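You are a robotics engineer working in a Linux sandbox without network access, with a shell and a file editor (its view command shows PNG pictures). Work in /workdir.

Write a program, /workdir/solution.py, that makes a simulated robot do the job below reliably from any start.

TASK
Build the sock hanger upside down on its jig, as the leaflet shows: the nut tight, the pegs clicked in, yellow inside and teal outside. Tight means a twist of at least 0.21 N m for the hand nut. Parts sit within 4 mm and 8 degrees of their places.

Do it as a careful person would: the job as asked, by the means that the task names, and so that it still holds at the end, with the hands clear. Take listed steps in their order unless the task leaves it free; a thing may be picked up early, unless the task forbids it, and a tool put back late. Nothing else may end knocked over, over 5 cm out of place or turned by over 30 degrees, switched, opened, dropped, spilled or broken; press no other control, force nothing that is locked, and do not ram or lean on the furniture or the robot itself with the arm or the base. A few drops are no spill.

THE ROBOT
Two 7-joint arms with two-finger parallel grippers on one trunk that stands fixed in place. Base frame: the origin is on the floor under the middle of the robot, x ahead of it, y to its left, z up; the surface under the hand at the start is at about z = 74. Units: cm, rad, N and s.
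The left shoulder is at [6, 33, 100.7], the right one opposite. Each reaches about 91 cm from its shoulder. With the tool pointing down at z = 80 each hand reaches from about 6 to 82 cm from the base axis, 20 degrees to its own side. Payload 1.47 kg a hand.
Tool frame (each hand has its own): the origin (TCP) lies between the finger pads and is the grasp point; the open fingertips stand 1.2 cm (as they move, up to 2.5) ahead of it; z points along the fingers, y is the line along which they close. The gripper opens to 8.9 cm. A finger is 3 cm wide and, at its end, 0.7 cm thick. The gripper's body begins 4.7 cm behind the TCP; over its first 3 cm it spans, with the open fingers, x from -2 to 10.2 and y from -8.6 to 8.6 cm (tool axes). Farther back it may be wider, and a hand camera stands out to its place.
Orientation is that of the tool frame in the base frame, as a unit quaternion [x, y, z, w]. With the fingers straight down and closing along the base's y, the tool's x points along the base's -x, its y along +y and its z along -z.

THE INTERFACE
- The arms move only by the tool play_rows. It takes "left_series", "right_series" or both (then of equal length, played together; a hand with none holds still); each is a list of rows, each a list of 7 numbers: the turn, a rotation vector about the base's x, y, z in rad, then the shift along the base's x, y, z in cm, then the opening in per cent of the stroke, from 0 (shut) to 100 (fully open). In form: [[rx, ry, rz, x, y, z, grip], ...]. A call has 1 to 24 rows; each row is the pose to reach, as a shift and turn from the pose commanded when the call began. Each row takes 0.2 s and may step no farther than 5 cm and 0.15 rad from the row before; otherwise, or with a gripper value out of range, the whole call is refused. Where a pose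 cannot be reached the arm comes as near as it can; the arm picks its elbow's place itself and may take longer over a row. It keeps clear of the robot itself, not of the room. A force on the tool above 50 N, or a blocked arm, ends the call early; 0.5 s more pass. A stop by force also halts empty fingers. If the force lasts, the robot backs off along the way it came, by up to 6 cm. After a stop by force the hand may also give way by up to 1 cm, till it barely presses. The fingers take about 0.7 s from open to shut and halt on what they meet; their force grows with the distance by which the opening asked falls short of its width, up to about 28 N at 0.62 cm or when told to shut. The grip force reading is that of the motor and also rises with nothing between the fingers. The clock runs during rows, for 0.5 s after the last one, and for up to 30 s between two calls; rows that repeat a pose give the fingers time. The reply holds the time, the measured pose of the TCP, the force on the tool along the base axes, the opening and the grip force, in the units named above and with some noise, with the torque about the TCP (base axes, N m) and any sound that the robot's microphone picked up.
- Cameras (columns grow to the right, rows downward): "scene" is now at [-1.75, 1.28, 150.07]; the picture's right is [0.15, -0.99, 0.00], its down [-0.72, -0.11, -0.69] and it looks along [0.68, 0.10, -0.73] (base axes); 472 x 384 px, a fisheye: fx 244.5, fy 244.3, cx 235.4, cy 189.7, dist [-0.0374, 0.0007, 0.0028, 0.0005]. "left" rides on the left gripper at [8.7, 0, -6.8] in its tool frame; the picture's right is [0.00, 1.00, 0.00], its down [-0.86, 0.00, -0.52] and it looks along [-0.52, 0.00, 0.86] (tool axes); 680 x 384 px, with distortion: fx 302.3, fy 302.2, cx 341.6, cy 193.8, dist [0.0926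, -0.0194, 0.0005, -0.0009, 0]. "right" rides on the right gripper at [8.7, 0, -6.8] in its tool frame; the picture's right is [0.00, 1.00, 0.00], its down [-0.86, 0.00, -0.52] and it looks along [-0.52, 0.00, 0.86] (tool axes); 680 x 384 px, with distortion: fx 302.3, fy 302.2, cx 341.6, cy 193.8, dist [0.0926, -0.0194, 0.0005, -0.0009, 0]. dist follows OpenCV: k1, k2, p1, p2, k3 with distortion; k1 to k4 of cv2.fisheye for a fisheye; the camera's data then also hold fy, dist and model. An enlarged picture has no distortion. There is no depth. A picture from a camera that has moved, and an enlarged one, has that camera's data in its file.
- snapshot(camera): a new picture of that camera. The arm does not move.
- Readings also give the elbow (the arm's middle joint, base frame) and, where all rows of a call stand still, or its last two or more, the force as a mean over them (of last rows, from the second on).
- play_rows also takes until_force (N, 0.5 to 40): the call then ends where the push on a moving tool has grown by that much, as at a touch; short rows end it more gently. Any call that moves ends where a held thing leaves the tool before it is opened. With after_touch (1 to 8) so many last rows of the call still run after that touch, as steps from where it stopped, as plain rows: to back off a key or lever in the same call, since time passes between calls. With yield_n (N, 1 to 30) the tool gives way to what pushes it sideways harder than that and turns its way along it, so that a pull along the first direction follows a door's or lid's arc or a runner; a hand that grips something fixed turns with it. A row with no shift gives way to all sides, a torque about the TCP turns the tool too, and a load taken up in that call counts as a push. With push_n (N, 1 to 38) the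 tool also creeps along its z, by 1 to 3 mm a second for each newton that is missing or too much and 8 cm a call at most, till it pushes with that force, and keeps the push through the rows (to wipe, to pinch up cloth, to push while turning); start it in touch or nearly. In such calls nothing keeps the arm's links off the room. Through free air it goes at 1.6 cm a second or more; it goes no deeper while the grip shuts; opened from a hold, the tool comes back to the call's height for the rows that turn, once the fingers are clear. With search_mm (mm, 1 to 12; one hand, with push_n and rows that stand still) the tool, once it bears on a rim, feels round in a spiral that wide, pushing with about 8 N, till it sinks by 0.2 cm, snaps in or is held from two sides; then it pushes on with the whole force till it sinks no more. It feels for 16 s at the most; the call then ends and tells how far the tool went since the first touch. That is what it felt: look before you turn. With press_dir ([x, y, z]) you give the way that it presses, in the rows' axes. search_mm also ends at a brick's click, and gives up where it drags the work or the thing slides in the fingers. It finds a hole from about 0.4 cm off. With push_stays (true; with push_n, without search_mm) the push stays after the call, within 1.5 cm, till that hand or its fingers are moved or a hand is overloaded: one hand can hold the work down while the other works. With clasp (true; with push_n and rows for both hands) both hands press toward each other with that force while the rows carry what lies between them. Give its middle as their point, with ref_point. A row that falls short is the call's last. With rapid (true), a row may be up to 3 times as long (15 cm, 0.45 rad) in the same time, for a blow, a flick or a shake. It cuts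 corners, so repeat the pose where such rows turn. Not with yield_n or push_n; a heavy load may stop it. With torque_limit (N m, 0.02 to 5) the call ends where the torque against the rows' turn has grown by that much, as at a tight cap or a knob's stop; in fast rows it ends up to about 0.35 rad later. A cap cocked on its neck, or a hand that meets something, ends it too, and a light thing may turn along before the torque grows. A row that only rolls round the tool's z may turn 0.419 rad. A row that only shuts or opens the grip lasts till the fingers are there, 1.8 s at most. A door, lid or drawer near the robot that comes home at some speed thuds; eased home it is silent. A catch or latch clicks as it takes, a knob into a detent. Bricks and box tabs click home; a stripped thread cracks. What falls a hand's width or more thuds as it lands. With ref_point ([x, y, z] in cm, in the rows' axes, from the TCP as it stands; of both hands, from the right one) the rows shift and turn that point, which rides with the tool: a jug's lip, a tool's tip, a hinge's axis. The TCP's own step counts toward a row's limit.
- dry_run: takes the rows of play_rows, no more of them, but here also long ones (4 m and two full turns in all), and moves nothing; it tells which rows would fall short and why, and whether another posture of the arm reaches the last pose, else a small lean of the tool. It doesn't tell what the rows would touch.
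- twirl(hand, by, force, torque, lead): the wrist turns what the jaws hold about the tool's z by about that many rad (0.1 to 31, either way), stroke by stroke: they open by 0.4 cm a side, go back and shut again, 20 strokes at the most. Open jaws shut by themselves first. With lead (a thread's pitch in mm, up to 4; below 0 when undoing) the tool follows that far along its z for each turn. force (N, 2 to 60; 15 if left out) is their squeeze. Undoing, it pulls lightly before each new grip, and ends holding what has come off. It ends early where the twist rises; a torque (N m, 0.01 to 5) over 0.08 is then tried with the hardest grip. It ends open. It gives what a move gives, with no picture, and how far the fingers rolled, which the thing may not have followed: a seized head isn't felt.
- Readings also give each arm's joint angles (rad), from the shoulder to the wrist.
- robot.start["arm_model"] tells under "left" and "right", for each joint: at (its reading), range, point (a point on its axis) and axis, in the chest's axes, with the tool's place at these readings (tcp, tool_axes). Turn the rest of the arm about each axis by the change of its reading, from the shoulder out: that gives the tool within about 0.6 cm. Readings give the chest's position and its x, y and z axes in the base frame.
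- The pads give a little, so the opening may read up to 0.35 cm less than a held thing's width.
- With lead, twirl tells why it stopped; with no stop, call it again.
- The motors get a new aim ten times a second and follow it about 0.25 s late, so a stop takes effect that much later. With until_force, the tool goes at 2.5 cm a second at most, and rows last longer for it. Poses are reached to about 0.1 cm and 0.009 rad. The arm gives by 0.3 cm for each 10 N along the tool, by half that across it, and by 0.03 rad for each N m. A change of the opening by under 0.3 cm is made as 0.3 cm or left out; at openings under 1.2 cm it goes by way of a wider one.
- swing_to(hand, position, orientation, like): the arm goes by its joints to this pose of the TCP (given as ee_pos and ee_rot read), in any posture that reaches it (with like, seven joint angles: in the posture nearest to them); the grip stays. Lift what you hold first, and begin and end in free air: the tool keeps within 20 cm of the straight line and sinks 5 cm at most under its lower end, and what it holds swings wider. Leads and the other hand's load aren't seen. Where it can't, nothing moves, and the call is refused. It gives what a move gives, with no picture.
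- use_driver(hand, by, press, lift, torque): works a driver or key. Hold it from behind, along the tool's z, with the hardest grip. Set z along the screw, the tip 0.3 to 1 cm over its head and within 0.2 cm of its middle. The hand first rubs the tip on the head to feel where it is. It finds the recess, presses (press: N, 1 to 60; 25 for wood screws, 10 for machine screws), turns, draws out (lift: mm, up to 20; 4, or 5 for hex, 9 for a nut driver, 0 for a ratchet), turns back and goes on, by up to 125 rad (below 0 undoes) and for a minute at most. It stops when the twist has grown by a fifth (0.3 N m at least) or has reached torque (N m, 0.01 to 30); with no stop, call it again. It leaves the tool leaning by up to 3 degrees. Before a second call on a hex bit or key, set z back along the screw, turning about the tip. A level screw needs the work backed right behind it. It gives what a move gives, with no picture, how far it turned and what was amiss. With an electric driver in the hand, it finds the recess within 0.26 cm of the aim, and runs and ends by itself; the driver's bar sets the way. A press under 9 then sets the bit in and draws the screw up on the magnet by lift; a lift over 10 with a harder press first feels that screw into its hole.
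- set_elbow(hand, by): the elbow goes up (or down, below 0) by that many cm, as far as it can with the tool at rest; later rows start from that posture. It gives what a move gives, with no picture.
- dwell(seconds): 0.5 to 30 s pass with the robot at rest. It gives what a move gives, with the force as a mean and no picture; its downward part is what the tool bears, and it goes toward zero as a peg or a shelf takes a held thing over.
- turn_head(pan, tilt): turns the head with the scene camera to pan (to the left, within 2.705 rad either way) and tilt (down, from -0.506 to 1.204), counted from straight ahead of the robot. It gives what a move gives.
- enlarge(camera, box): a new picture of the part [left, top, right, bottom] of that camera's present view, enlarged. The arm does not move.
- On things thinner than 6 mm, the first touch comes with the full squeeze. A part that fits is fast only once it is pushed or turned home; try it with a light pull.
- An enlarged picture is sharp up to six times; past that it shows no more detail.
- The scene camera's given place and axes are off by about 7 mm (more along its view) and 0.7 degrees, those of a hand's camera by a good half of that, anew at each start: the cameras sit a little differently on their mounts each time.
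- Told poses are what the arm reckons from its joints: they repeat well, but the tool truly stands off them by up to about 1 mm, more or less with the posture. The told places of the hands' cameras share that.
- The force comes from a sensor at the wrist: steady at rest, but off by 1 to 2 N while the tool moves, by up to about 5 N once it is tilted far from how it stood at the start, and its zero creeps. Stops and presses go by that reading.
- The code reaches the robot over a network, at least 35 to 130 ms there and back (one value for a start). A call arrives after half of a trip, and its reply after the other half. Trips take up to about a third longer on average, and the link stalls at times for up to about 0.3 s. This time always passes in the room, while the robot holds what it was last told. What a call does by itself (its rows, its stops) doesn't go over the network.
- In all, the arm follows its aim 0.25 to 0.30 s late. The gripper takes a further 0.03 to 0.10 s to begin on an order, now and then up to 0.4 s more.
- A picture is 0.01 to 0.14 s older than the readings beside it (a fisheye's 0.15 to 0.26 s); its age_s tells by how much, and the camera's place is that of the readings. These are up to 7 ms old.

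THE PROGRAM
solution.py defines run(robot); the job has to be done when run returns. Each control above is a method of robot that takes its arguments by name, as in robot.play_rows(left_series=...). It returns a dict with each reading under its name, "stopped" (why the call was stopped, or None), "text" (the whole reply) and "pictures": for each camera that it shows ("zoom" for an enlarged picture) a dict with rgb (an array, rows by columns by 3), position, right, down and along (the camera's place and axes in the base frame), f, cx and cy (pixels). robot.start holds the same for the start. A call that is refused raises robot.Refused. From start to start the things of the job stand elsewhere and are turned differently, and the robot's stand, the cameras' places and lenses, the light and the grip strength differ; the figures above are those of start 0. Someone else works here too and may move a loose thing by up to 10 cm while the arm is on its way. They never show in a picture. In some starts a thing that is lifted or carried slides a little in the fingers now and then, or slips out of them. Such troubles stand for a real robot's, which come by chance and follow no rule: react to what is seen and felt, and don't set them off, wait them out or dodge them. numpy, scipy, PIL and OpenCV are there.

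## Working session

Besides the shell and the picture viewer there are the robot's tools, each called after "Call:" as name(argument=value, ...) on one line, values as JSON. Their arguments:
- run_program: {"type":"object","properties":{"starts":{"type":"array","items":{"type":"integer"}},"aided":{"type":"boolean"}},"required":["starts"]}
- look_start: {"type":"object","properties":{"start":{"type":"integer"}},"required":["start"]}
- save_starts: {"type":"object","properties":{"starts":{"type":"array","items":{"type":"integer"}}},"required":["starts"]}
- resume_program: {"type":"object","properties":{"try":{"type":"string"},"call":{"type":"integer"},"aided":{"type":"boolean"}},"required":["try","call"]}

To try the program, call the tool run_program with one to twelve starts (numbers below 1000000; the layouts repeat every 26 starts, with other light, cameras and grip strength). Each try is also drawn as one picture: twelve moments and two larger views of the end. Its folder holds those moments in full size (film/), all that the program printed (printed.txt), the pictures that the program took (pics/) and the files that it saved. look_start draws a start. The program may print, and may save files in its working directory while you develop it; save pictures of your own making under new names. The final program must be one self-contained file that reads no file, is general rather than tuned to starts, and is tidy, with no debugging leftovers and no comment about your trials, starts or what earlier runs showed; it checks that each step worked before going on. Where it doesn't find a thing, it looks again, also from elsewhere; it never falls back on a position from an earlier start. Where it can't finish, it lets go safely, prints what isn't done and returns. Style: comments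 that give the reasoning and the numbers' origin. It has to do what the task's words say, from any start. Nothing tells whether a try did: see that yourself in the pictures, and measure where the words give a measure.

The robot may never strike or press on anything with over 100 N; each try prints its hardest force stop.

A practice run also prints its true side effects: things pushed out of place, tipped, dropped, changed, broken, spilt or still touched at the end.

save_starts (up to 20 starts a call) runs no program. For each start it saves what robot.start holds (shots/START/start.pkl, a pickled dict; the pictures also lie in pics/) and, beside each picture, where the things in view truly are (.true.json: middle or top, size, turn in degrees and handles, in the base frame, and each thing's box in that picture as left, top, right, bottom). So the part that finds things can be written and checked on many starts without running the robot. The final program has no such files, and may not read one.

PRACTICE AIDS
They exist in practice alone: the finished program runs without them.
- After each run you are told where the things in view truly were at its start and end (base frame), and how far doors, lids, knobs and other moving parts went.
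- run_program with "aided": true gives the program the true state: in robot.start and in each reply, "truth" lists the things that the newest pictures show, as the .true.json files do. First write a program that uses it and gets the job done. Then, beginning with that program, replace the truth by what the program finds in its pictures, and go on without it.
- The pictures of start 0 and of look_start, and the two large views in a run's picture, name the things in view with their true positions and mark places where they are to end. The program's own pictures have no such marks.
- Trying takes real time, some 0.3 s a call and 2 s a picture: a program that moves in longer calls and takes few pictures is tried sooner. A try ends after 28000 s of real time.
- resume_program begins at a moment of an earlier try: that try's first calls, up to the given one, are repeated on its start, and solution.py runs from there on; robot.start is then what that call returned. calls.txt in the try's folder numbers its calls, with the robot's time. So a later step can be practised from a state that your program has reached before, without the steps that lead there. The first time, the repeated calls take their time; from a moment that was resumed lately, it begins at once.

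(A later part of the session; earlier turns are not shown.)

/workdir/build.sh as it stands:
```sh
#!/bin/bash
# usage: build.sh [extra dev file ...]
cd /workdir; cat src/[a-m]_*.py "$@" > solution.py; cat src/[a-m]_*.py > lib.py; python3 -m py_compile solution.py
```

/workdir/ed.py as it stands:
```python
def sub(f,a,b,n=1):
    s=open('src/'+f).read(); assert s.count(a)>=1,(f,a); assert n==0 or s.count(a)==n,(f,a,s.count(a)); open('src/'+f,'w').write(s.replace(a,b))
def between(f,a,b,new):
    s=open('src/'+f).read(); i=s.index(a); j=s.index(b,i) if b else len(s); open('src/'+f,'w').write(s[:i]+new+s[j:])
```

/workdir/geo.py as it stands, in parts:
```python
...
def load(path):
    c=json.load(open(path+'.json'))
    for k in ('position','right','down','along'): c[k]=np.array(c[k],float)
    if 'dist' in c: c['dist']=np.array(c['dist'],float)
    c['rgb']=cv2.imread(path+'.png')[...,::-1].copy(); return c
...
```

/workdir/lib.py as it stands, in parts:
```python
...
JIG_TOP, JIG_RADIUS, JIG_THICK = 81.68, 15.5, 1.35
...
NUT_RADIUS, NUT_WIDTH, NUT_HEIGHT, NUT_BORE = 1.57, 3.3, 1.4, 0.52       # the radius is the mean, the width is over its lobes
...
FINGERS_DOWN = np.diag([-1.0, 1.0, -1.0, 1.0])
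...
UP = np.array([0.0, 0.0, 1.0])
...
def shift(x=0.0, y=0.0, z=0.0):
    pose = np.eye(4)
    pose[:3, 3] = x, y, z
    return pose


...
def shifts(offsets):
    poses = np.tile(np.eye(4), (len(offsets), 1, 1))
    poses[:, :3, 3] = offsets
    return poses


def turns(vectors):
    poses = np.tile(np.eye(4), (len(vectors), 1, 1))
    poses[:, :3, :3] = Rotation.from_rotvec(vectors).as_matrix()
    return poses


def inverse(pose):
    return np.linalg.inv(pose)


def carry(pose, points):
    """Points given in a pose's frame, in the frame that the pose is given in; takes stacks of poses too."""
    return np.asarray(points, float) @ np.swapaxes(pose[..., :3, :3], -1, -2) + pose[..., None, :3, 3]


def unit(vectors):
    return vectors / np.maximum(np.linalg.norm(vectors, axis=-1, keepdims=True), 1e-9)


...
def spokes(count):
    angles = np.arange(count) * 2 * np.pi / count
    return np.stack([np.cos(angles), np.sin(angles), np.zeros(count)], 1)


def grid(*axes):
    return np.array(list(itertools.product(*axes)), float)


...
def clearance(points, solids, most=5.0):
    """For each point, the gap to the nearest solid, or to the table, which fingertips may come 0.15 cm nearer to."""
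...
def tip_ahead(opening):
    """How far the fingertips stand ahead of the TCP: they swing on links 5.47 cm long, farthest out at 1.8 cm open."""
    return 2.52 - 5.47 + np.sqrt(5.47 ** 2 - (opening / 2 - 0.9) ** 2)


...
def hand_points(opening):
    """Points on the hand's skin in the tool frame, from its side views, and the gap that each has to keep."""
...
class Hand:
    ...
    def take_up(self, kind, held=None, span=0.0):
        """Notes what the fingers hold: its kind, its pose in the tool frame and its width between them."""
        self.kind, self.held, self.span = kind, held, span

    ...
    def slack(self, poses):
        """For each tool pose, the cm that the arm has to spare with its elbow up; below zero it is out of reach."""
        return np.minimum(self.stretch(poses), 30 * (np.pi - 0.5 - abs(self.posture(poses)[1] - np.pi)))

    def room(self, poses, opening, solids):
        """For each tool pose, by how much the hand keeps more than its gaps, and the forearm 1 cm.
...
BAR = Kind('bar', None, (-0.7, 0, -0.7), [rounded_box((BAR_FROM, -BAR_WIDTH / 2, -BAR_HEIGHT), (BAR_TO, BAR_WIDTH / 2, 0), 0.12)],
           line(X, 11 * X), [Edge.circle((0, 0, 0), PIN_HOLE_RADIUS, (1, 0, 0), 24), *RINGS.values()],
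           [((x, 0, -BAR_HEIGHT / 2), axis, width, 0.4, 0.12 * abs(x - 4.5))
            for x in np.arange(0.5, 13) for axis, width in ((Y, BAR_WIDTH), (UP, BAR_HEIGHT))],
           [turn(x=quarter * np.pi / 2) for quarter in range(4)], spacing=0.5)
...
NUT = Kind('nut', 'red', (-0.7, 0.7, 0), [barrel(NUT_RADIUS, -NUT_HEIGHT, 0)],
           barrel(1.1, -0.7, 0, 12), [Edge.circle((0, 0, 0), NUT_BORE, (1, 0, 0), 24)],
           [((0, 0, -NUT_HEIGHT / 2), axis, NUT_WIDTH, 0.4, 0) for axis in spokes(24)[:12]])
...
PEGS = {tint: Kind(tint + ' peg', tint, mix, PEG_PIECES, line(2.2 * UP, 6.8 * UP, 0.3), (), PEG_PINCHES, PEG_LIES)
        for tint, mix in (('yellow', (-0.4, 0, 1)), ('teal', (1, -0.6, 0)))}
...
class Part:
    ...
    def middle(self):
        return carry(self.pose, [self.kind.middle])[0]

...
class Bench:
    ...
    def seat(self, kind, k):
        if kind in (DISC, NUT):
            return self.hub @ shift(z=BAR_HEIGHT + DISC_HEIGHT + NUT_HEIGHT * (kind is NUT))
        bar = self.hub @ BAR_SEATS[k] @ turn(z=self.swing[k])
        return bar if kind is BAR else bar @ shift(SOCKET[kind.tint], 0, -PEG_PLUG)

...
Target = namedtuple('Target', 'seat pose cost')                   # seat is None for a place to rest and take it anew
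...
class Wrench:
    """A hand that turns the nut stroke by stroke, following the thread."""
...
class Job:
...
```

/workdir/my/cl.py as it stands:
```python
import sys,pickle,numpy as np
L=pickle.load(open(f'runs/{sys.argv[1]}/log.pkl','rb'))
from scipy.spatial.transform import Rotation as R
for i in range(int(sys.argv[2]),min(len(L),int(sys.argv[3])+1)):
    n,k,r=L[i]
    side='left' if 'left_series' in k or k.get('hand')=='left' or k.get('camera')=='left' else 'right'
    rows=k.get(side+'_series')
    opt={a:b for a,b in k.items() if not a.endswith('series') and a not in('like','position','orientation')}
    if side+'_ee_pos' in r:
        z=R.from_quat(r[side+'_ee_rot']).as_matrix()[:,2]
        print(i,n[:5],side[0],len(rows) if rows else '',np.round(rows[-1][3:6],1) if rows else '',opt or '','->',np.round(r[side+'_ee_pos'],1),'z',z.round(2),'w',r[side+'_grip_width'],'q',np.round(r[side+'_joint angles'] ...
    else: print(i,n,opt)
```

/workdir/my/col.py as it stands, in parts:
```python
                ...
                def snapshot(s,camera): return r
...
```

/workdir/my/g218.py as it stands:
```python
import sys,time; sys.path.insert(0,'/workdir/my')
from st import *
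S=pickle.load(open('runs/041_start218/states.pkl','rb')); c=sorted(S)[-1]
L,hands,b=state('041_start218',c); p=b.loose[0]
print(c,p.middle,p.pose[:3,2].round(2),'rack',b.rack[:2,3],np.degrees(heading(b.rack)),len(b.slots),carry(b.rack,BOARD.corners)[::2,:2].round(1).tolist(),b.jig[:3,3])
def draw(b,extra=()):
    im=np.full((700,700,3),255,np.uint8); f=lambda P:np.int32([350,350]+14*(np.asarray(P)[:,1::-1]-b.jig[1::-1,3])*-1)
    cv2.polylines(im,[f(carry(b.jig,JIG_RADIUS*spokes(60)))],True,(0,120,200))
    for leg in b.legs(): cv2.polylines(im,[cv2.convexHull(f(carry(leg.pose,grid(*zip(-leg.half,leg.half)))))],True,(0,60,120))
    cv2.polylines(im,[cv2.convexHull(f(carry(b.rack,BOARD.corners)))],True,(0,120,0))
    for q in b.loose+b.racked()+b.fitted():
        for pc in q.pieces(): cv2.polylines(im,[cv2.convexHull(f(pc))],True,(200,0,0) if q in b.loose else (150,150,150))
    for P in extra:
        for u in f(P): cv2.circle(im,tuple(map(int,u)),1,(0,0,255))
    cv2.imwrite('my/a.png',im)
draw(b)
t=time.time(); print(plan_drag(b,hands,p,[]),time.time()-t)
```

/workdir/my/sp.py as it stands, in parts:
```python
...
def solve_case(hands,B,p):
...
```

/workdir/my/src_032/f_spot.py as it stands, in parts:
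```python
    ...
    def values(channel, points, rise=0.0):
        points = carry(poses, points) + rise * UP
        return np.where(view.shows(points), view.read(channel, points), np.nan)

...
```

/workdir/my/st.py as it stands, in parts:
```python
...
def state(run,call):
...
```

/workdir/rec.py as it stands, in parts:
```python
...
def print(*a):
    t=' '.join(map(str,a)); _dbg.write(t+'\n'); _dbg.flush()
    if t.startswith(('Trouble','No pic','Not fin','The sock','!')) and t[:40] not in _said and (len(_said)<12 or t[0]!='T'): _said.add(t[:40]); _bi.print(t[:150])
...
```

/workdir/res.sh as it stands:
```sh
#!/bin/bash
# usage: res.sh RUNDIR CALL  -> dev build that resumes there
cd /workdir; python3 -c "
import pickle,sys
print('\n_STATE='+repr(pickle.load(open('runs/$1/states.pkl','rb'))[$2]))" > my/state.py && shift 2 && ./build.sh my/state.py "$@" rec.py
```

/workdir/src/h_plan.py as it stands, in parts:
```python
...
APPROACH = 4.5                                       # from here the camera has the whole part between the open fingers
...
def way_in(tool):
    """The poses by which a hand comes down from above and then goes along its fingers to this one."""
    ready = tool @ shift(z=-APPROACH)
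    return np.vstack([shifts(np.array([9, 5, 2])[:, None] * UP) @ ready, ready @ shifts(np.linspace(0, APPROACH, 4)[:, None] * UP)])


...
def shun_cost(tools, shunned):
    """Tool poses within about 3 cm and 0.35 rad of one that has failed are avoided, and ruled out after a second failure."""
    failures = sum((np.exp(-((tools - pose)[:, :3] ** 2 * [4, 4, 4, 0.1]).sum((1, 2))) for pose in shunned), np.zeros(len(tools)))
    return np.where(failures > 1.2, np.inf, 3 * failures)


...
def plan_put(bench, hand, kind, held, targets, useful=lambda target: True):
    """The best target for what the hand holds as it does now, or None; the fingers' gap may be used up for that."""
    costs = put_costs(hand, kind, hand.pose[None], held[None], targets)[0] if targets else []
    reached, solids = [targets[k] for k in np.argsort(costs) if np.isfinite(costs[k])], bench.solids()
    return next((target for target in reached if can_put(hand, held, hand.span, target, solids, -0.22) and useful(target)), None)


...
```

View /workdir/my/a.png

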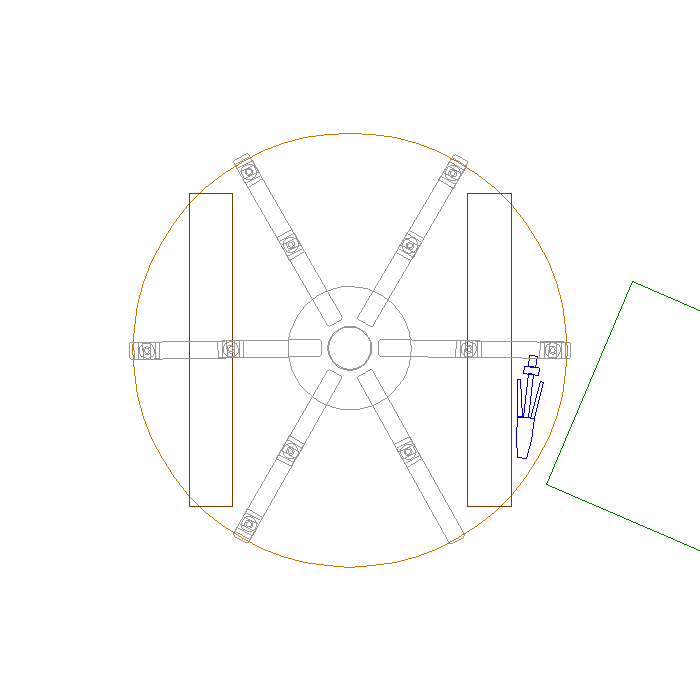

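```bash
cd /workdir && cat > my/e3.py <<'EOF'
import sys; sys.path.insert(0,'/workdir')
from ed import *
between('h_plan.py','def plan_drag(','def plan_put(','''def fingertips_on(part, solids):
    """Tool poses with the shut fingertips on a lying part, the plainest first; a leaning tool bears with their lowest edge or corner."""
    lean, roll, bearing = grid([0, 0.25, 0.5, 0.75, 0.95, 1.12], np.arange(8) * np.pi / 4, np.arange(24) * np.pi / 12).T
    tips = turns(bearing[:, None] * UP) @ turns(lean[:, None] * Y) @ turns(roll[:, None] * UP) @ FINGERS_DOWN
    tips = tips @ shifts(-np.sign(tips[:, 2, :3].round(6)) * [-1.4, -0.65, -tip_ahead(0)])
    spine, top = carry(part.pose, part.kind.spine)[1:-1:2], carry(part.pose, part.kind.skin)[:, 2].max()
    across = unit(np.cross(UP, spine[-1] - spine[0]))
    points = np.vstack([spine + aside * across for aside in (0, -0.35, 0.35)]) + (top - part.middle[2]) * UP
    point_costs = 0.1 * np.linalg.norm(points - part.middle, axis=1) + abs((points - part.middle) @ across)
    costs = (np.where((lean == 0) & (roll > 0), np.inf, lean + 0.5 * abs(np.sin(roll)))[:, None] + point_costs).ravel()
    tools = (shifts(points) @ tips[:, None]).reshape(-1, 4, 4)[np.argsort(costs)[:np.isfinite(costs).sum()]]
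    return tools[clearance(carry(tools, hand_points(0)[0][::7]), solids).min(-1) > 0.2]


def plan_drag(bench, hands, part, shunned):
    """For a lying part that no grasp gets at: a hand, its pose with the shut fingertips on the part, and the way to draw it.

    The best way ends with most free space over and round the part.
    """
    solids, spine, skin = bench.solids(but=part), carry(part.pose, part.kind.spine), carry(part.pose, part.kind.skin)
    ways = np.vstack([far * spokes(24) for far in (2.5, 5, 8)])
    paths = np.linspace(0 * ways, ways, 9, axis=1)
    gaps = clearance(skin + 0.4 * UP + paths[:, :, None], solids).min(-1)
    space = np.minimum(clearance(spine + ways[:, None, None] + np.arange(2, 12, 2)[:, None, None] * UP, solids), 4).mean((1, 2))
    stays = np.linalg.norm((part.middle + ways - bench.jig[:3, 3])[:, :2], axis=1) < (JIG_RADIUS - 1.5 if part.middle[2] > JIG_TOP else 45)
    costs = np.where((gaps.min(1) > np.minimum(gaps[:, 0] - 0.1, 0.2)) & stays, 0.04 * np.linalg.norm(ways, axis=1) - space, np.inf)
    tools = fingertips_on(part, solids)
    tools = tools[shun_cost(tools, shunned) < 1.5]
    for hand in sorted(hands, key=lambda hand: np.linalg.norm(hand.shoulder - part.middle)):
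        reached = tools[np.minimum(hand.slack(tools), hand.slack(tools @ shift(z=-APPROACH))) > 1]
        free = list(itertools.islice((tool for tool in reached if hand.room(way_in(tool), 0, solids).min() > 0), 150))
        print('free',hand.side,len(tools),len(reached),len(free),np.isfinite(costs).sum())  # DEBUG
        for k in np.argsort(costs)[:min(np.isfinite(costs).sum(), 16)]:
            for tool in free:
                path = shifts(np.vstack([paths[k], ways[k] + 3 * UP])) @ tool
                if hand.slack(path).min() > 0.5 and hand.room(path, 0, solids).min() > 0:
                    return hand, tool, ways[k]
    return None


''')
EOF
python3 my/e3.py; ./build.sh; cat >> my/g218.py <<'EOF'
T=fingertips_on(p,b.solids(but=p)); print(len(T))
tip=carry(T,[(0,0,tip_ahead(0))])[:,0]; print((tip[:,2]-75.2).min(),(tip[:,2]-75.2).max())
for h in hands:
    ok=np.minimum(h.slack(T),h.slack(T@shift(z=-APPROACH)))>1
    r=np.array([h.room(t[None],0,b.solids(but=p)).min() for t in T]); r2=np.array([h.room(way_in(t),0,b.solids(but=p)).min() for t in T])
    print(h.side,ok.sum(),np.sort(r[ok])[-5:].round(2),np.sort(r2[ok])[-5:].round(2),np.sort(r)[-5:].round(2))
    for k in np.argsort(-r2)[:5]: print(T[k][:3,2].round(2),T[k][:3,0].round(2),r[k].round(2),r2[k].round(2),h.slack(T[k]).round(1))
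EOF
python3 my/g218.py
```

```text
459 [41.907 -8.701 74.6  ] [-0.99  0.11 -0.  ] rack [ 41.099 -19.019] -113.02954125752548 0 [[36.3, -10.0], [50.9, -16.2], [31.3, -21.8], [45.9, -28.0]] [45.969  3.986 81.68 ]
free right 283 104 3 16
(<lib.Hand object at 0x7fa81f5c0ec0>, array([[  0.   ,   1.   ,   0.   ,  42.164],
       [  0.436,  -0.   ,   0.9  , -10.673],
       [  0.9  ,   0.   ,  -0.436,  77.526],
       [  0.   ,   0.   ,   0.   ,   1.   ]]), array([ 6.928, -4.   ,  0.   ])) 0.4057197570800781
283
0.1608125786979855 1.3047576190955397
right 104 [0.03 0.06 0.08 0.11 0.11] [-0.07 -0.06  0.08  0.11  0.11] [0.08 0.11 0.11 0.11 0.11]
[ 0.    0.9  -0.44] [0.   0.44 0.9 ] 0.11 0.11 3.8
[ 0.    0.9  -0.44] [0.   0.44 0.9 ] 0.11 0.11 2.8
[ 0.23  0.87 -0.44] [0.11 0.42 0.9 ] 0.11 0.11 -17.7
[ 0.45  0.78 -0.44] [0.22 0.38 0.9 ] 0.11 0.11 -34.5
[ 0.    0.9  -0.44] [0.   0.44 0.9 ] 0.08 0.08 1.7
left 78 [-0.72 -0.67 -0.67 -0.66 -0.42] [-0.72 -0.67 -0.67 -0.66 -0.42] [0.08 0.11 0.11 0.11 0.11]
[ 0.    0.9  -0.44] [0.   0.44 0.9 ] 0.11 0.11 -7.4
[ 0.    0.9  -0.44] [0.   0.44 0.9 ] 0.11 0.11 -6.8
[ 0.23  0.87 -0.44] [0.11 0.42 0.9 ] 0.11 0.11 -3.1
[ 0.45  0.78 -0.44] [0.22 0.38 0.9 ] 0.11 0.11 2.1
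[ 0.    0.9  -0.44] [0.   0.44 0.9 ] 0.08 0.08 -6.1
```

```bash
cd /workdir && python3 - <<'EOF'
import sys; sys.path.insert(0,'/workdir')
from ed import *
sub('h_plan.py',"shifts(-np.sign(tips[:, 2, :3].round(6)) * [-1.4, -0.65, -tip_ahead(0)])","shifts(np.sign(tips[:, 2, :3].round(6)) * [1.4, 0.65, tip_ahead(0)])")
sub('h_plan.py',"        print('free',hand.side,len(tools),len(reached),len(free),np.isfinite(costs).sum())  # DEBUG\n","")
EOF
./build.sh; cat > my/g218b.py <<'EOF'
import sys; sys.path.insert(0,'/workdir/my')
from st import *
from sp import solve_case
S=pickle.load(open('runs/041_start218/states.pkl','rb')); c=sorted(S)[-1]
L,hands,b=state('041_start218',c); p=b.loose[0]; print(sorted(S)[-3:])
o,P=solve_case(hands,b,p); print(o)
EOF
(timeout 500 python3 my/g218b.py; timeout 200 python3 my/sp.py x 85) & timeout 560 python3 my/sp.py 0 70; wait; grep -n "^@\|Trouble\|drag" runs/041_start218/dbg.txt | tail -6
```

```text
[421, 440, 459]
dC
{(74.0, 'dC'): 1}
{(74.0, 'C'): 4, (74.0, 'R'): 3, (74.0, 'S'): 16, (74.0, 'dC'): 2, (74.0, 'dS'): 3, (75.5, 'C'): 5, (75.5, 'S'): 31, (81.68, 'C'): 6}
201:@ 383 teal peg cpu 26
203:Trouble: stopped in row 5 (right hand): the held thing left the tool; the commanded pose is now the measured one
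208:@ 399 teal peg cpu 29
223:@ 421 teal peg cpu 30
236:@ 440 teal peg cpu 31
249:@ 459 teal peg cpu 31
```

```bash
cd /workdir && cat > my/x6.py <<'EOF'


_p0,_u0,_i0,_t0=Job.pick,Job.put,Job.inspect,Wrench.tighten
_f=dict(pick=True,put=True,fake=0,tight=False)
def _tru(job):
    r=job.robot.snapshot(camera='scene'); c=job.bench.jig[:2,3]
    print('! truth',len(job.robot.log),[(t['name'][:4],round(float(np.hypot(*(t['centre'][:2]-c))),1),t['centre'][2],t['tilt']) for t in r.get('truth',[]) if any(k in t['name'] for k in('arm','disc','nut'))])
def _p1(self,kind):
    if kind in PEGS.values(): _tru(self); raise SystemExit
    if not _f['pick']: _tru(self); return _p0(self,kind)
    _f['pick']=False; hand=self.hands[0]; self.bench.loose=[]; hand.opening=0; hand.parked=False; self.hands[1].parked=True
    self.hands[1].opening=self.hands[1].width
    hand.take_up(NUT,inverse(hand.pose)@shift(*self.bench.hub[:2,3],87.4),NUT_WIDTH)
    return hand,Target(0,self.bench.seat(NUT,0),0)
def _u1(self,hand,target):
    if _f['put']: _f['put']=False; return target
    return _u0(self,hand,target)
def _t1(self):
    _t0(self); _f['tight']=True
def _i1(self,step):
    _i0(self,step)
    if _f['tight'] and not _f['fake']: _f['fake']=1; self.bench.filled[BAR].discard(min(self.bench.filled[BAR])); print('! faked')
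Job.pick,Job.put,Job.inspect,Wrench.tighten=_p1,_u1,_i1,_t1
EOF
./res.sh 041_start212 126 my/x6.py
```

```text
(no output)
```

Call:
resume_program(try="041_start212", call=138, aided=true)

```text
start 212: the program ran to its end; ended at 1042 s after 510 calls; force stops 1, the hardest at 68 N; side effects: none; picture: runs/045_start212/film.png
truly, at the start (base frame, cm): hanger arm middle [36.1, 19.5, 74.7], turned 1.0 degrees; hanger arm middle [34.7, 39.6, 74.7], turned -132.0 degrees; hanger arm middle [58.0, 33.0, 74.7], turned 92.0 degrees; hanger arm middle [46.4, 28.6, 74.7], turned -99.0 degrees; hanger arm middle [50.8, 27.6, 74.7], turned 91.0 degrees; hanger arm middle [61.6, 16.1, 74.7], turned 130.0 degrees; locking disc middle [64.3, -24.9, 74.8], turned 17.0 degrees; hand nut middle [33.5, -35.8, 74.7], turned -116.0 degrees; yellow swivel peg middle [33.9, -15.3, 78.3], turned -99.0 degrees; yellow swivel peg middle [33.2, -19.7, 78.3], turned -99.0 degrees; yellow swivel peg middle [32.4, -24.2, 78.3], turned -99.0 degrees; yellow swivel peg middle [38.0, -16.0, 78.3], turned -99.0 degrees; yellow swivel peg middle [37.3, -20.4, 78.3], turned -99.0 degrees; yellow swivel peg middle [36.6, -24.9, 78.3], turned -99.0 degrees; teal swivel peg middle [42.2, -16.7, 78.3], turned -99.0 degrees; teal swivel peg middle [41.4, -21.1, 78.3], turned -99.0 degrees
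truly, at the end (base frame, cm): hanger arm middle [49.6, -9.2, 82.4], turned -65.0 degrees; hanger arm middle [40.8, -8.3, 82.4], turned -125.0 degrees; hanger arm middle [42.2, 7.0, 82.4], turned 115.0 degrees; hanger arm middle [37.2, -0.2, 82.4], turned 175.0 degrees; hanger arm middle [51.0, 6.2, 82.4], turned 56.0 degrees; hanger arm middle [54.8, -1.7, 82.4], turned -3.0 degrees; locking disc middle [46.0, -1.0, 83.9], turned 59.0 degrees; hand nut middle [45.9, -1.1, 85.4], turned -166.0 degrees; yellow swivel peg middle [33.9, -15.3, 78.3], turned -99.0 degrees; yellow swivel peg middle [33.2, -19.7, 78.3], turned -99.0 degrees; yellow swivel peg middle [32.4, -24.2, 78.3], turned -99.0 degrees; yellow swivel peg middle [38.0, -16.0, 78.3], turned -99.0 degrees; yellow swivel peg middle [37.3, -20.4, 78.3], turned -99.0 degrees; yellow swivel peg middle [36.6, -24.9, 78.3], turned -99.0 degrees; teal swivel peg middle [42.2, -16.7, 78.3], turned -99.0 degrees; teal swivel peg middle [41.4, -21.1, 78.3], turned -99.0 degrees
Trouble: the nut did not run down the thread
! truth 200 [('hang', 8.9, 82.4, 0), ('hang', 8.8, 82.4, 0), ('hang', 8.8, 82.4, 0), ('hang', 8.7, 82.4, 0), ('hang', 10.7, 82.4, 0), ('hang', 8.9, 82
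! truth 214 [('hang', 8.9, 82.4, 0), ('hang', 8.8, 82.4, 0), ('hang', 8.8, 82.4, 0), ('hang', 8.7, 82.4, 0), ('hang', 10.7, 82.4, 0), ('hang', 8.9, 82
! truth 247 [('hang', 8.8, 82.4, 0), ('hang', 8.8, 82.4, 0), ('hang', 8.9, 82.4, 0), ('hang', 8.8, 82.4, 0), ('hang', 9.1, 82.4, 0), ('hang', 8.9, 82.
! truth 262 [('hang', 8.8, 82.4, 0), ('hang', 8.6, 82.4, 0), ('hang', 9.0, 82.4, 0), ('hang', 8.8, 82.4, 0), ('hang', 9.1, 82.4, 0), ('hang', 8.9, 82.
! faked
Trouble: a bar has left its pin
! truth 429 [('hang', 8.8, 82.4, 0), ('hang', 8.8, 82.4, 0), ('hang', 8.8, 82.4, 0), ('hang', 8.8, 82.4, 0), ('hang', 8.9, 82.4, 0), ('hang', 8.9, 82.
! truth 511 [('hang', 8.9, 82.4, 0), ('hang', 8.8, 82.4, 0), ('hang', 8.9, 82.4, 0), ('hang', 8.8, 82.4, 0), ('hang', 8.9, 82.4, 0), ('hang', 8.9, 82.
```

```bash
cd /workdir; grep -v "twist\|stroke" runs/045_start212/dbg.txt | cut -c1-230; python3 - <<'EOF'
import pickle
L=pickle.load(open('/workdir/runs/045_start212/log.pkl','rb'))
for i,(n,k,r) in enumerate(L):
    s=r.get('stopped')
    if s and 'torque grew' not in s and 'as much as was asked' not in s: print(i,n,s[:200])
EOF
```

```text
@ 127 nut cpu 0
Trouble: the nut did not run down the thread
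 hold [ 0.04  0.01 -0.01] [ 0.001  0.015 -0.   ] [1. 1.] True 3.32
 hold2 0.03 [1. 1.]
 aim [ 0.01 -0.04 -0.02] [-0.002 -0.001  0.006] hub [45.86 -1.09] 29.8 sag 0.04
 down 1.44 [-0.1 -0.3  1.1] None
 hold [ 0.    0.   -0.01] [ 0.001  0.023 -0.   ] [1. 1.] True 3.32
 hold2 -0.01 [1. 1.]
 aim [-0.    0.05 -0.04] [ 0.003  0.007 -0.002] hub [45.86 -1.09] 29.8 sag 0.04
 down 0.01 [ 0.1 -0.3  0.7] None
 inspect True [('bar', 4), ('bar', 5)] [1, 2, 3, 4, 5] 56.6 [-0.2  0.2  0.4  0.3 -0.3 -0.4]
 inspect True [] [1, 2, 3, 4, 5] 56.5 [-0.2  0.1  0.3  0.  -0.3 -0.4]
@ 324 disc cpu 4
! truth 200 [('hang', 8.9, 82.4, 0), ('hang', 8.8, 82.4, 0), ('hang', 8.8, 82.4, 0), ('hang', 8.7, 82.4, 0), ('hang', 10.7, 82.4, 0), ('hang', 8.9, 82.4, 0), ('lock', 0.1, 83.9, 0), ('hand', 27.9, 74.7, 0)]
pick disc right [45.88 -1.11 83.88] 56.5 lean 0.00 open 4.7 cost 0.0 seat None t 496.7
 hold [-0.08 -0.   -0.05] [0.003 0.005 0.   ] [0.98 1.  ] True 2.96
 hold2 -0.09 [0.98 1.  ]
 aim [-0.17 -0.01  0.  ] [0.003 0.004 0.003] hub [45.88 -1.11] 56.5 sag 0.04
 down -0.01 [ 0.1 -0.2  0.5] None
@ 338 bar cpu 6
! truth 214 [('hang', 8.9, 82.4, 0), ('hang', 8.8, 82.4, 0), ('hang', 8.8, 82.4, 0), ('hang', 8.7, 82.4, 0), ('hang', 10.7, 82.4, 0), ('hang', 8.9, 82.4, 0), ('lock', 11.3, 82.5, 0), ('hand', 27.9, 74.7, 0)]
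pick bar right [46.08  9.58 82.83] 91.4 lean 0.00 open 2.9 cost 0.0 seat 0 t 524.6
 hold [-0.01 -0.    0.18] [0.   0.02 0.  ] [0.93 0.11 0.   1.  ] True 1.2
 aim [0.08 0.04 0.32] [-0.016  0.011  0.007] hub [45.93 -1.09] 56.7 sag 0.11
 down 1.07 [ 0.1 -0.1  0.3] None
 search 0.53 [0.07, -0.23, -0.49] ): it sank and bears again, or is held from two sides; the com
 hold [ 0.05 -0.01  0.15] [-0.001 -0.096  0.002] [0.93 1.   1.  ] True 1.2
 aim [ 0.01 -0.23 -0.1 ] [ 0.078 -0.055 -0.021] hub [45.94 -1.04] 55.2 sag 0.02
 down 1.92 [ 0.  -0.5 -0.1] None
 hold [-0.11  0.01  0.29] [ 0.002  0.042 -0.001] [1. 1. 1. 1.] True 1.2
 aim [0.1  0.09 0.36] [-0.032  0.025 -0.002] hub [45.92 -1.03] 55.0 sag 0.05
 down 0.05 [-0.2 -0.4  0.5] None
 after True [45.94 -1.03] 55.0 sag 0.03 swing [-0.1 -0.2  0.5  0.1 -0.2  0.5]
 inspect True [] [0, 1, 2, 3, 4, 5] 55.2 [-0.3 -0.5 -0.3  1.   0.4  0.3]
@ 371 disc cpu 12
! truth 247 [('hang', 8.8, 82.4, 0), ('hang', 8.8, 82.4, 0), ('hang', 8.9, 82.4, 0), ('hang', 8.8, 82.4, 0), ('hang', 9.1, 82.4, 0), ('hang', 8.9, 82.4, 0), ('lock', 11.3, 82.5, 0), ('hand', 27.9, 74.7, 0)]
pick disc right [36.45  5.17 82.48] 86.5 lean 0.00 open 4.7 cost 0.0 seat 0 t 567.5
 hold [-0.07 -0.    0.02] [0.    0.008 0.001] [1. 1.] True 2.96
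 hold2 -0.07 [1. 1.]
 aim [0.19 0.03 0.1 ] [-0.009  0.005  0.004] hub [45.96 -1.01] 55.2 sag 0.08
 down 0.00 [-0.2 -0.7  0.8] None
 after True [45.97 -1.01] 55.3 sag 0.06 swing [-0.3 -0.8 -0.2  1.1  0.5  0.2]
@ 386 nut cpu 13
! truth 262 [('hang', 8.8, 82.4, 0), ('hang', 8.6, 82.4, 0), ('hang', 9.0, 82.4, 0), ('hang', 8.8, 82.4, 0), ('hang', 9.1, 82.4, 0), ('hang', 8.9, 82.4, 0), ('lock', 0.3, 83.9, 0), ('hand', 27.9, 74.7, 0)]
pick nut right [ 55.94 -27.06  74.7 ] 0.0 lean 0.00 open 5.0 cost 0.0 seat 0 t 589.3
 hold [-0.1  -0.   -0.35] [0.002 0.01  0.   ] [0.94 1.  ] True 3.16
 aim [-0.04  0.13 -0.34] [-0.012 -0.003  0.009] hub [45.96 -0.99] 55.3 sag 0.09
 down 1.13 [-0.3 -0.9  0.1] None
 inspect True [] [0, 1, 2, 3, 4, 5] 53.1 [-4.1  0.9  0.9  0.4 -0.8 -0.4]
! faked
Trouble: a bar has left its pin
 hold [ 0.32  0.   -0.01] [-0.003  0.011 -0.   ] [1. 1.] True 3.32
 hold2 0.29 [1. 1.]
 aim [0.24 0.13 0.04] [-0.004 -0.001  0.   ] hub [45.75 -1.16] 53.1 sag 0.03
 down 0.10 [ 0.3 -0.4  0.4] None
 inspect True [('bar', 0), ('bar', 2)] [0, 1, 2, 3, 4, 5] 55.0 [-4.2  0.3  0.7  0.6 -1.1 -0.3]
 inspect True [] [0, 1, 2, 3, 4, 5] 55.2 [ 0.8 -0.4  0.3  1.3 -1.1 -0.3]
@ 553 nut cpu 17
! truth 429 [('hang', 8.8, 82.4, 0), ('hang', 8.8, 82.4, 0), ('hang', 8.8, 82.4, 0), ('hang', 8.8, 82.4, 0), ('hang', 8.9, 82.4, 0), ('hang', 8.9, 82.4, 0), ('lock', 0.1, 83.9, 0), ('hand', 11.4, 82.4, 0)]
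pick nut right [36.81  5.63 82.38] 143.1 lean 0.00 open 5.0 cost 0.0 seat 0 t 890.8
 hold [ 0.12 -0.   -0.08] [0.001 0.02  0.   ] [1. 1.] True 3.2
 hold2 0.04 [1. 1.]
 aim [ 0.07 -0.05  0.06] [ 0.001 -0.002  0.003] hub [45.9  -1.12] 55.4 sag 0.05
 down 1.14 [0.1 0.2 0.6] None
 inspect True [('bar', 5)] [0, 1, 2, 3, 4, 5] 55.2 [ 0.2  0.  -0.  -0.3 -1.5  0.5]
 inspect True [] [0, 1, 2, 3, 4, 5] 55.2 [ 0.2  0.  -0.  -0.4 -1.4  0.8]
@ 635 yellow peg cpu 20
! truth 511 [('hang', 8.9, 82.4, 0), ('hang', 8.8, 82.4, 0), ('hang', 8.9, 82.4, 0), ('hang', 8.8, 82.4, 0), ('hang', 8.9, 82.4, 0), ('hang', 8.9, 82.4, 0), ('lock', 0.1, 83.9, 0), ('hand', 0.0, 85.4, 0)]
230 play_rows stopped in row 2 (right hand): it sank and bears again, or is held from two sides; the commanded pose is now the measured one
323 play_rows stopped in row 1 (left hand): the force on the tool passed its limit at 68 N (the readings are from after the stop); the commanded pose is now the measured one
```

```bash
cd /workdir && python3 my/cl.py 045_start212 272 332 | cut -c1-220; grep -n "stroke\|twist" runs/045_start212/dbg.txt | sed -n 125,165p | cut -c1-150
```

```text
272 play_ r 20 [ 0. -0. -2.] {'until_force': 3} -> [46.  -0.9 88.3] z [-0. -0. -1.] w 3.16 q  stopped in row 12 (right hand): the force on the tool changed by as much as was asked; the 
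273 play_ r 2 [0. 0. 0.]  -> [46.  -0.9 88.3] z [ 0.   -0.01 -1.  ] w 4.48 q   
274 play_ r 5 [0. 0. 6.]  -> [46.  -0.9 94.3] z [ 0.   -0.01 -1.  ] w 4.48 q   
275 snapshot {'camera': 'right'}
276 play_ l 16 [ 15.  -46.  -16.1]  -> [38.8 14.7 88.9] z [ 0.18 -0.4  -0.9 ] w 2.84 q   
277 play_ l 9 [ 0.8 -1.8 -4. ] {'until_force': 5} -> [39.7 12.9 85. ] z [ 0.18 -0.39 -0.9 ] w 2.84 q   
278 play_ l 2 [0. 0. 0.]  -> [39.6 13.  85. ] z [ 0.18 -0.39 -0.9 ] w 1.2 q   
279 play_ r 7 [ 0.  0. -6.]  -> [46.  -0.9 88.3] z [-0.   -0.01 -1.  ] w 4.48 q   
280 play_ r 2 [0. 0. 0.]  -> [46.  -0.9 88.3] z [-0.  0. -1.] w 4.16 q   
281 play_ r 5 [0. 0. 0.]  -> [46.  -0.9 88.3] z [-0. -0. -1.] w 4.16 q   
282 play_ r 1 [-0.1 -0.1 -0. ]  -> [45.9 -0.9 88.3] z [ 0.    0.01 -1.  ] w 4.16 q   
283 play_ r 2 [0. 0. 0.]  -> [45.9 -0.9 88.2] z [ 0.    0.01 -1.  ] w 3.28 q   
284 play_ r 12 [ 0.   0.  -0.1] {'torque_limit': 0.08} -> [45.9 -1.  88.1] z [ 0.01  0.01 -1.  ] w 3.28 q   
285 play_ r 2 [0. 0. 0.]  -> [45.9 -1.  88.1] z [ 0.01  0.01 -1.  ] w 4.28 q   
286 play_ r 12 [0. 0. 0.]  -> [46.  -1.  88.1] z [ 0.    0.01 -1.  ] w 4.28 q   
287 play_ r 1 [-0.   0.   0.1]  -> [46.  -0.9 88.2] z [ 0.  0. -1.] w 4.28 q   
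288 play_ r 2 [0. 0. 0.]  -> [46.  -0.9 88.2] z [ 0.  0. -1.] w 3.2 q   
289 play_ r 12 [ 0.   0.  -0.1] {'torque_limit': 0.08} -> [45.9 -0.9 88.1] z [ 0.  0. -1.] w 3.2 q   
290 play_ r 2 [0. 0. 0.]  -> [45.9 -0.9 88.1] z [ 0.  0. -1.] w 4.28 q   
291 play_ r 12 [0. 0. 0.]  -> [45.9 -0.9 88.1] z [ 0.  0. -1.] w 4.28 q   
292 play_ r 1 [ 0.1 -0.1 -0.1]  -> [46. -1. 88.] z [ 0.  0. -1.] w 4.28 q   
293 play_ r 2 [0. 0. 0.]  -> [46. -1. 88.] z [ 0.   -0.01 -1.  ] w 3.2 q   
294 play_ r 12 [ 0.  -0.  -0.1] {'torque_limit': 0.08} -> [46.  -0.9 87.8] z [-0.01 -0.   -1.  ] w 3.2 q   
295 play_ r 2 [0. 0. 0.]  -> [46.  -1.  87.8] z [-0.01 -0.   -1.  ] w 4.28 q   
296 play_ r 12 [0. 0. 0.]  -> [46.  -1.  87.8] z [-0.01 -0.01 -1.  ] w 4.28 q   
297 play_ r 1 [-0.1  0.  -0. ]  -> [45.9 -1.  87.8] z [-0.  0. -1.] w 4.28 q   
298 play_ r 2 [0. 0. 0.]  -> [45.9 -1.  87.8] z [-0.  0. -1.] w 3.28 q   
299 play_ r 12 [-0.   0.  -0.1] {'torque_limit': 0.08} -> [45.9 -1.  87.6] z [-0. -0. -1.] w 3.28 q   
300 play_ r 2 [0. 0. 0.]  -> [45.9 -1.  87.7] z [ 0.  0. -1.] w 4.28 q   
301 play_ r 12 [0. 0. 0.]  -> [45.9 -1.  87.7] z [ 0.01  0.01 -1.  ] w 4.28 q   
302 play_ r 1 [ 0. -0.  0.]  -> [45.9 -1.  87.7] z [ 0. -0. -1.] w 4.28 q   
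303 play_ r 2 [0. 0. 0.]  -> [45.9 -1.  87.7] z [ 0. -0. -1.] w 3.32 q   
304 play_ r 12 [ 0.  -0.  -0.1] {'torque_limit': 0.08} -> [45.9 -0.9 87.5] z [-0.   -0.01 -1.  ] w 3.32 q   
305 play_ r 2 [0. 0. 0.]  -> [45.9 -0.9 87.5] z [-0. -0. -1.] w 4.28 q   
306 play_ r 12 [0. 0. 0.]  -> [45.9 -0.9 87.5] z [-0.   -0.01 -1.  ] w 4.28 q   
307 play_ r 1 [ 0. -0.  0.]  -> [46.  -1.1 87.5] z [-0.01  0.   -1.  ] w 4.28 q   
308 play_ r 2 [0. 0. 0.]  -> [46.  -1.  87.6] z [-0.01  0.   -1.  ] w 3.32 q   
309 play_ r 12 [-0.   0.  -0.1] {'torque_limit': 0.08} -> [46.  -1.  87.4] z [-0.01  0.01 -1.  ] w 3.32 q   
310 play_ r 2 [0. 0. 0.]  -> [46.  -1.  87.4] z [-0.01  0.01 -1.  ] w 4.32 q   
311 play_ r 12 [0. 0. 0.]  -> [46.  -1.1 87.5] z [-0.01  0.01 -1.  ] w 4.32 q   
312 play_ r 1 [-0.1  0.1 -0.1]  -> [45.9 -1.  87.4] z [ 0.    0.01 -1.  ] w 4.32 q   
313 play_ r 2 [0. 0. 0.]  -> [46.  -1.  87.4] z [ 0.    0.01 -1.  ] w 3.28 q   
314 play_ r 20 [ 0.   0.  -0.1] {'torque_limit': 0.08} -> [45.9 -1.  87.3] z [ 0.  0. -1.] w 3.28 q   
315 play_ r 13 [ 0.1  0.  -0.1] {'torque_limit': 0.08} -> [46.  -0.9 87.2] z [ 0.    0.01 -1.  ] w 3.28 q   
316 play_ r 2 [0. 0. 0.]  -> [45.9 -0.9 87.2] z [ 0.  0. -1.] w 4.28 q   
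317 play_ r 12 [0. 0. 0.]  -> [46.  -0.9 87.2] z [ 0.01 -0.   -1.  ] w 4.28 q   
318 play_ r 1 [-0.1 -0.1  0.1]  -> [45.9 -0.9 87.3] z [-0. -0. -1.] w 4.28 q   
319 play_ r 2 [0. 0. 0.]  -> [45.9 -0.9 87.3] z [-0. -0. -1.] w 3.24 q   
320 play_ r 20 [-0.  -0.  -0.1] {'torque_limit': 0.08} -> [45.9 -1.  87.2] z [-0. -0. -1.] w 3.24 q   
321 play_ r 13 [-0.   0.  -0.1] {'torque_limit': 0.08} -> [45.9 -1.  87.2] z [-0.01 -0.01 -1.  ] w 3.24 q   
322 play_ r 2 [0. 0. 0.]  -> [45.9 -1.  87.1] z [-0.01 -0.01 -1.  ] w 4.32 q   
323 play_ r 12 [0. 0. 0.]  -> [45.9 -0.9 87.1] z [-0.01 -0.01 -1.  ] w 4.32 q  stopped in row 1 (left hand): the force on the tool passed its limit at 68 N (the readings 
324 play_ r 1 [ 0.  -0.1  0. ]  -> [45.9 -1.  87.1] z [ 0. -0. -1.] w 4.32 q   
325 play_ r 2 [0. 0. 0.]  -> [46.  -1.  87.1] z [ 0.  0. -1.] w 3.24 q   
326 play_ r 1 [ 0.  0. -0.] {'torque_limit': 0.08} -> [46.  -1.  87.1] z [ 0.01  0.   -1.  ] w 3.24 q   
327 play_ r 2 [0. 0. 0.]  -> [46.  -1.  87.1] z [-0.  0. -1.] w 4.24 q   
328 play_ r 12 [0. 0. 0.]  -> [45.9 -1.  87.1] z [-0.01 -0.   -1.  ] w 4.24 q   
329 play_ r 1 [0. 0. 0.]  -> [45.9 -1.  87.1] z [ 0.  0. -1.] w 4.24 q   
330 play_ r 2 [0. 0. 0.]  -> [45.9 -1.1 87.2] z [ 0. -0. -1.] w 3.16 q   
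331 play_ r 20 [ 0.  -0.  -0.1] {'torque_limit': 0.08} -> [46.  -0.9 87.1] z [-0. -0. -1.] w 3.16 q  stopped in row 12 (right hand): the torque grew by the amount asked; the commanded pose is 
332 play_ r 2 [0. 0. 0.]  -> [46.1 -0.9 87.1] z [-0. -0. -1.] w 4.28 q   
173: twist 0.21000000000000002 -0.01 5.025 None
174: twist 0.22 -0.01 4.993 None
175: twist 0.22 -0.01 4.965 None
176: twist 0.12 -0.01 4.916 None
177: twist 0.12 -0.01 4.885 None
178: twist 0.27 -0.01 4.855 None
179: twist 0.38 -0.01 4.822 None
196: stroke 4.5 z 88.39 [ 0.3 -0.4  0.4] [0.09, -0.04, -0.03] 3.2 2.3 
197: stroke 9.0 z 88.22 [0.3 0.1 0.2] [0.06, 0.01, 0.0] 3.28 2.29 
198: stroke 13.5 z 88.12 [-0.2  0.6  0.3] [0.22, -0.13, 0.01] 3.32 2.29 
199: stroke 18.0 z 87.87 [-0.8 -0.1 -0.1] [0.15, -0.03, 0.01] 3.32 2.29 
200: stroke 22.5 z 87.86 [-0.4  0.2  0.8] [0.09, -0.07, -0.02] 3.28 2.29 
201: stroke 27.0 z 87.72 [-0.5 -0.6  0.3] [0.08, 0.18, 0.01] 3.24 2.29 
202: stroke 31.5 z 87.50 [-0.7 -0.1  0.2] [0.05, -0.08, 0.01] 3.16 2.28 
203: stroke 36.0 z 87.43 [-1.1  2.4  0. ] [0.12, -0.01, 0.01] 3.2 2.29 
204: stroke 37.7 z 87.24 [0.4 0.1 0. ] [0.09, -0.05, -0.11] 3.24 -0.39 d): the torque grew by the amount asked; t
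205: twist 0.16 -0.03 5.333 None
206: twist 0.23 -0.03 5.25 None
207: twist 0.29000000000000004 -0.03 5.201 None
```

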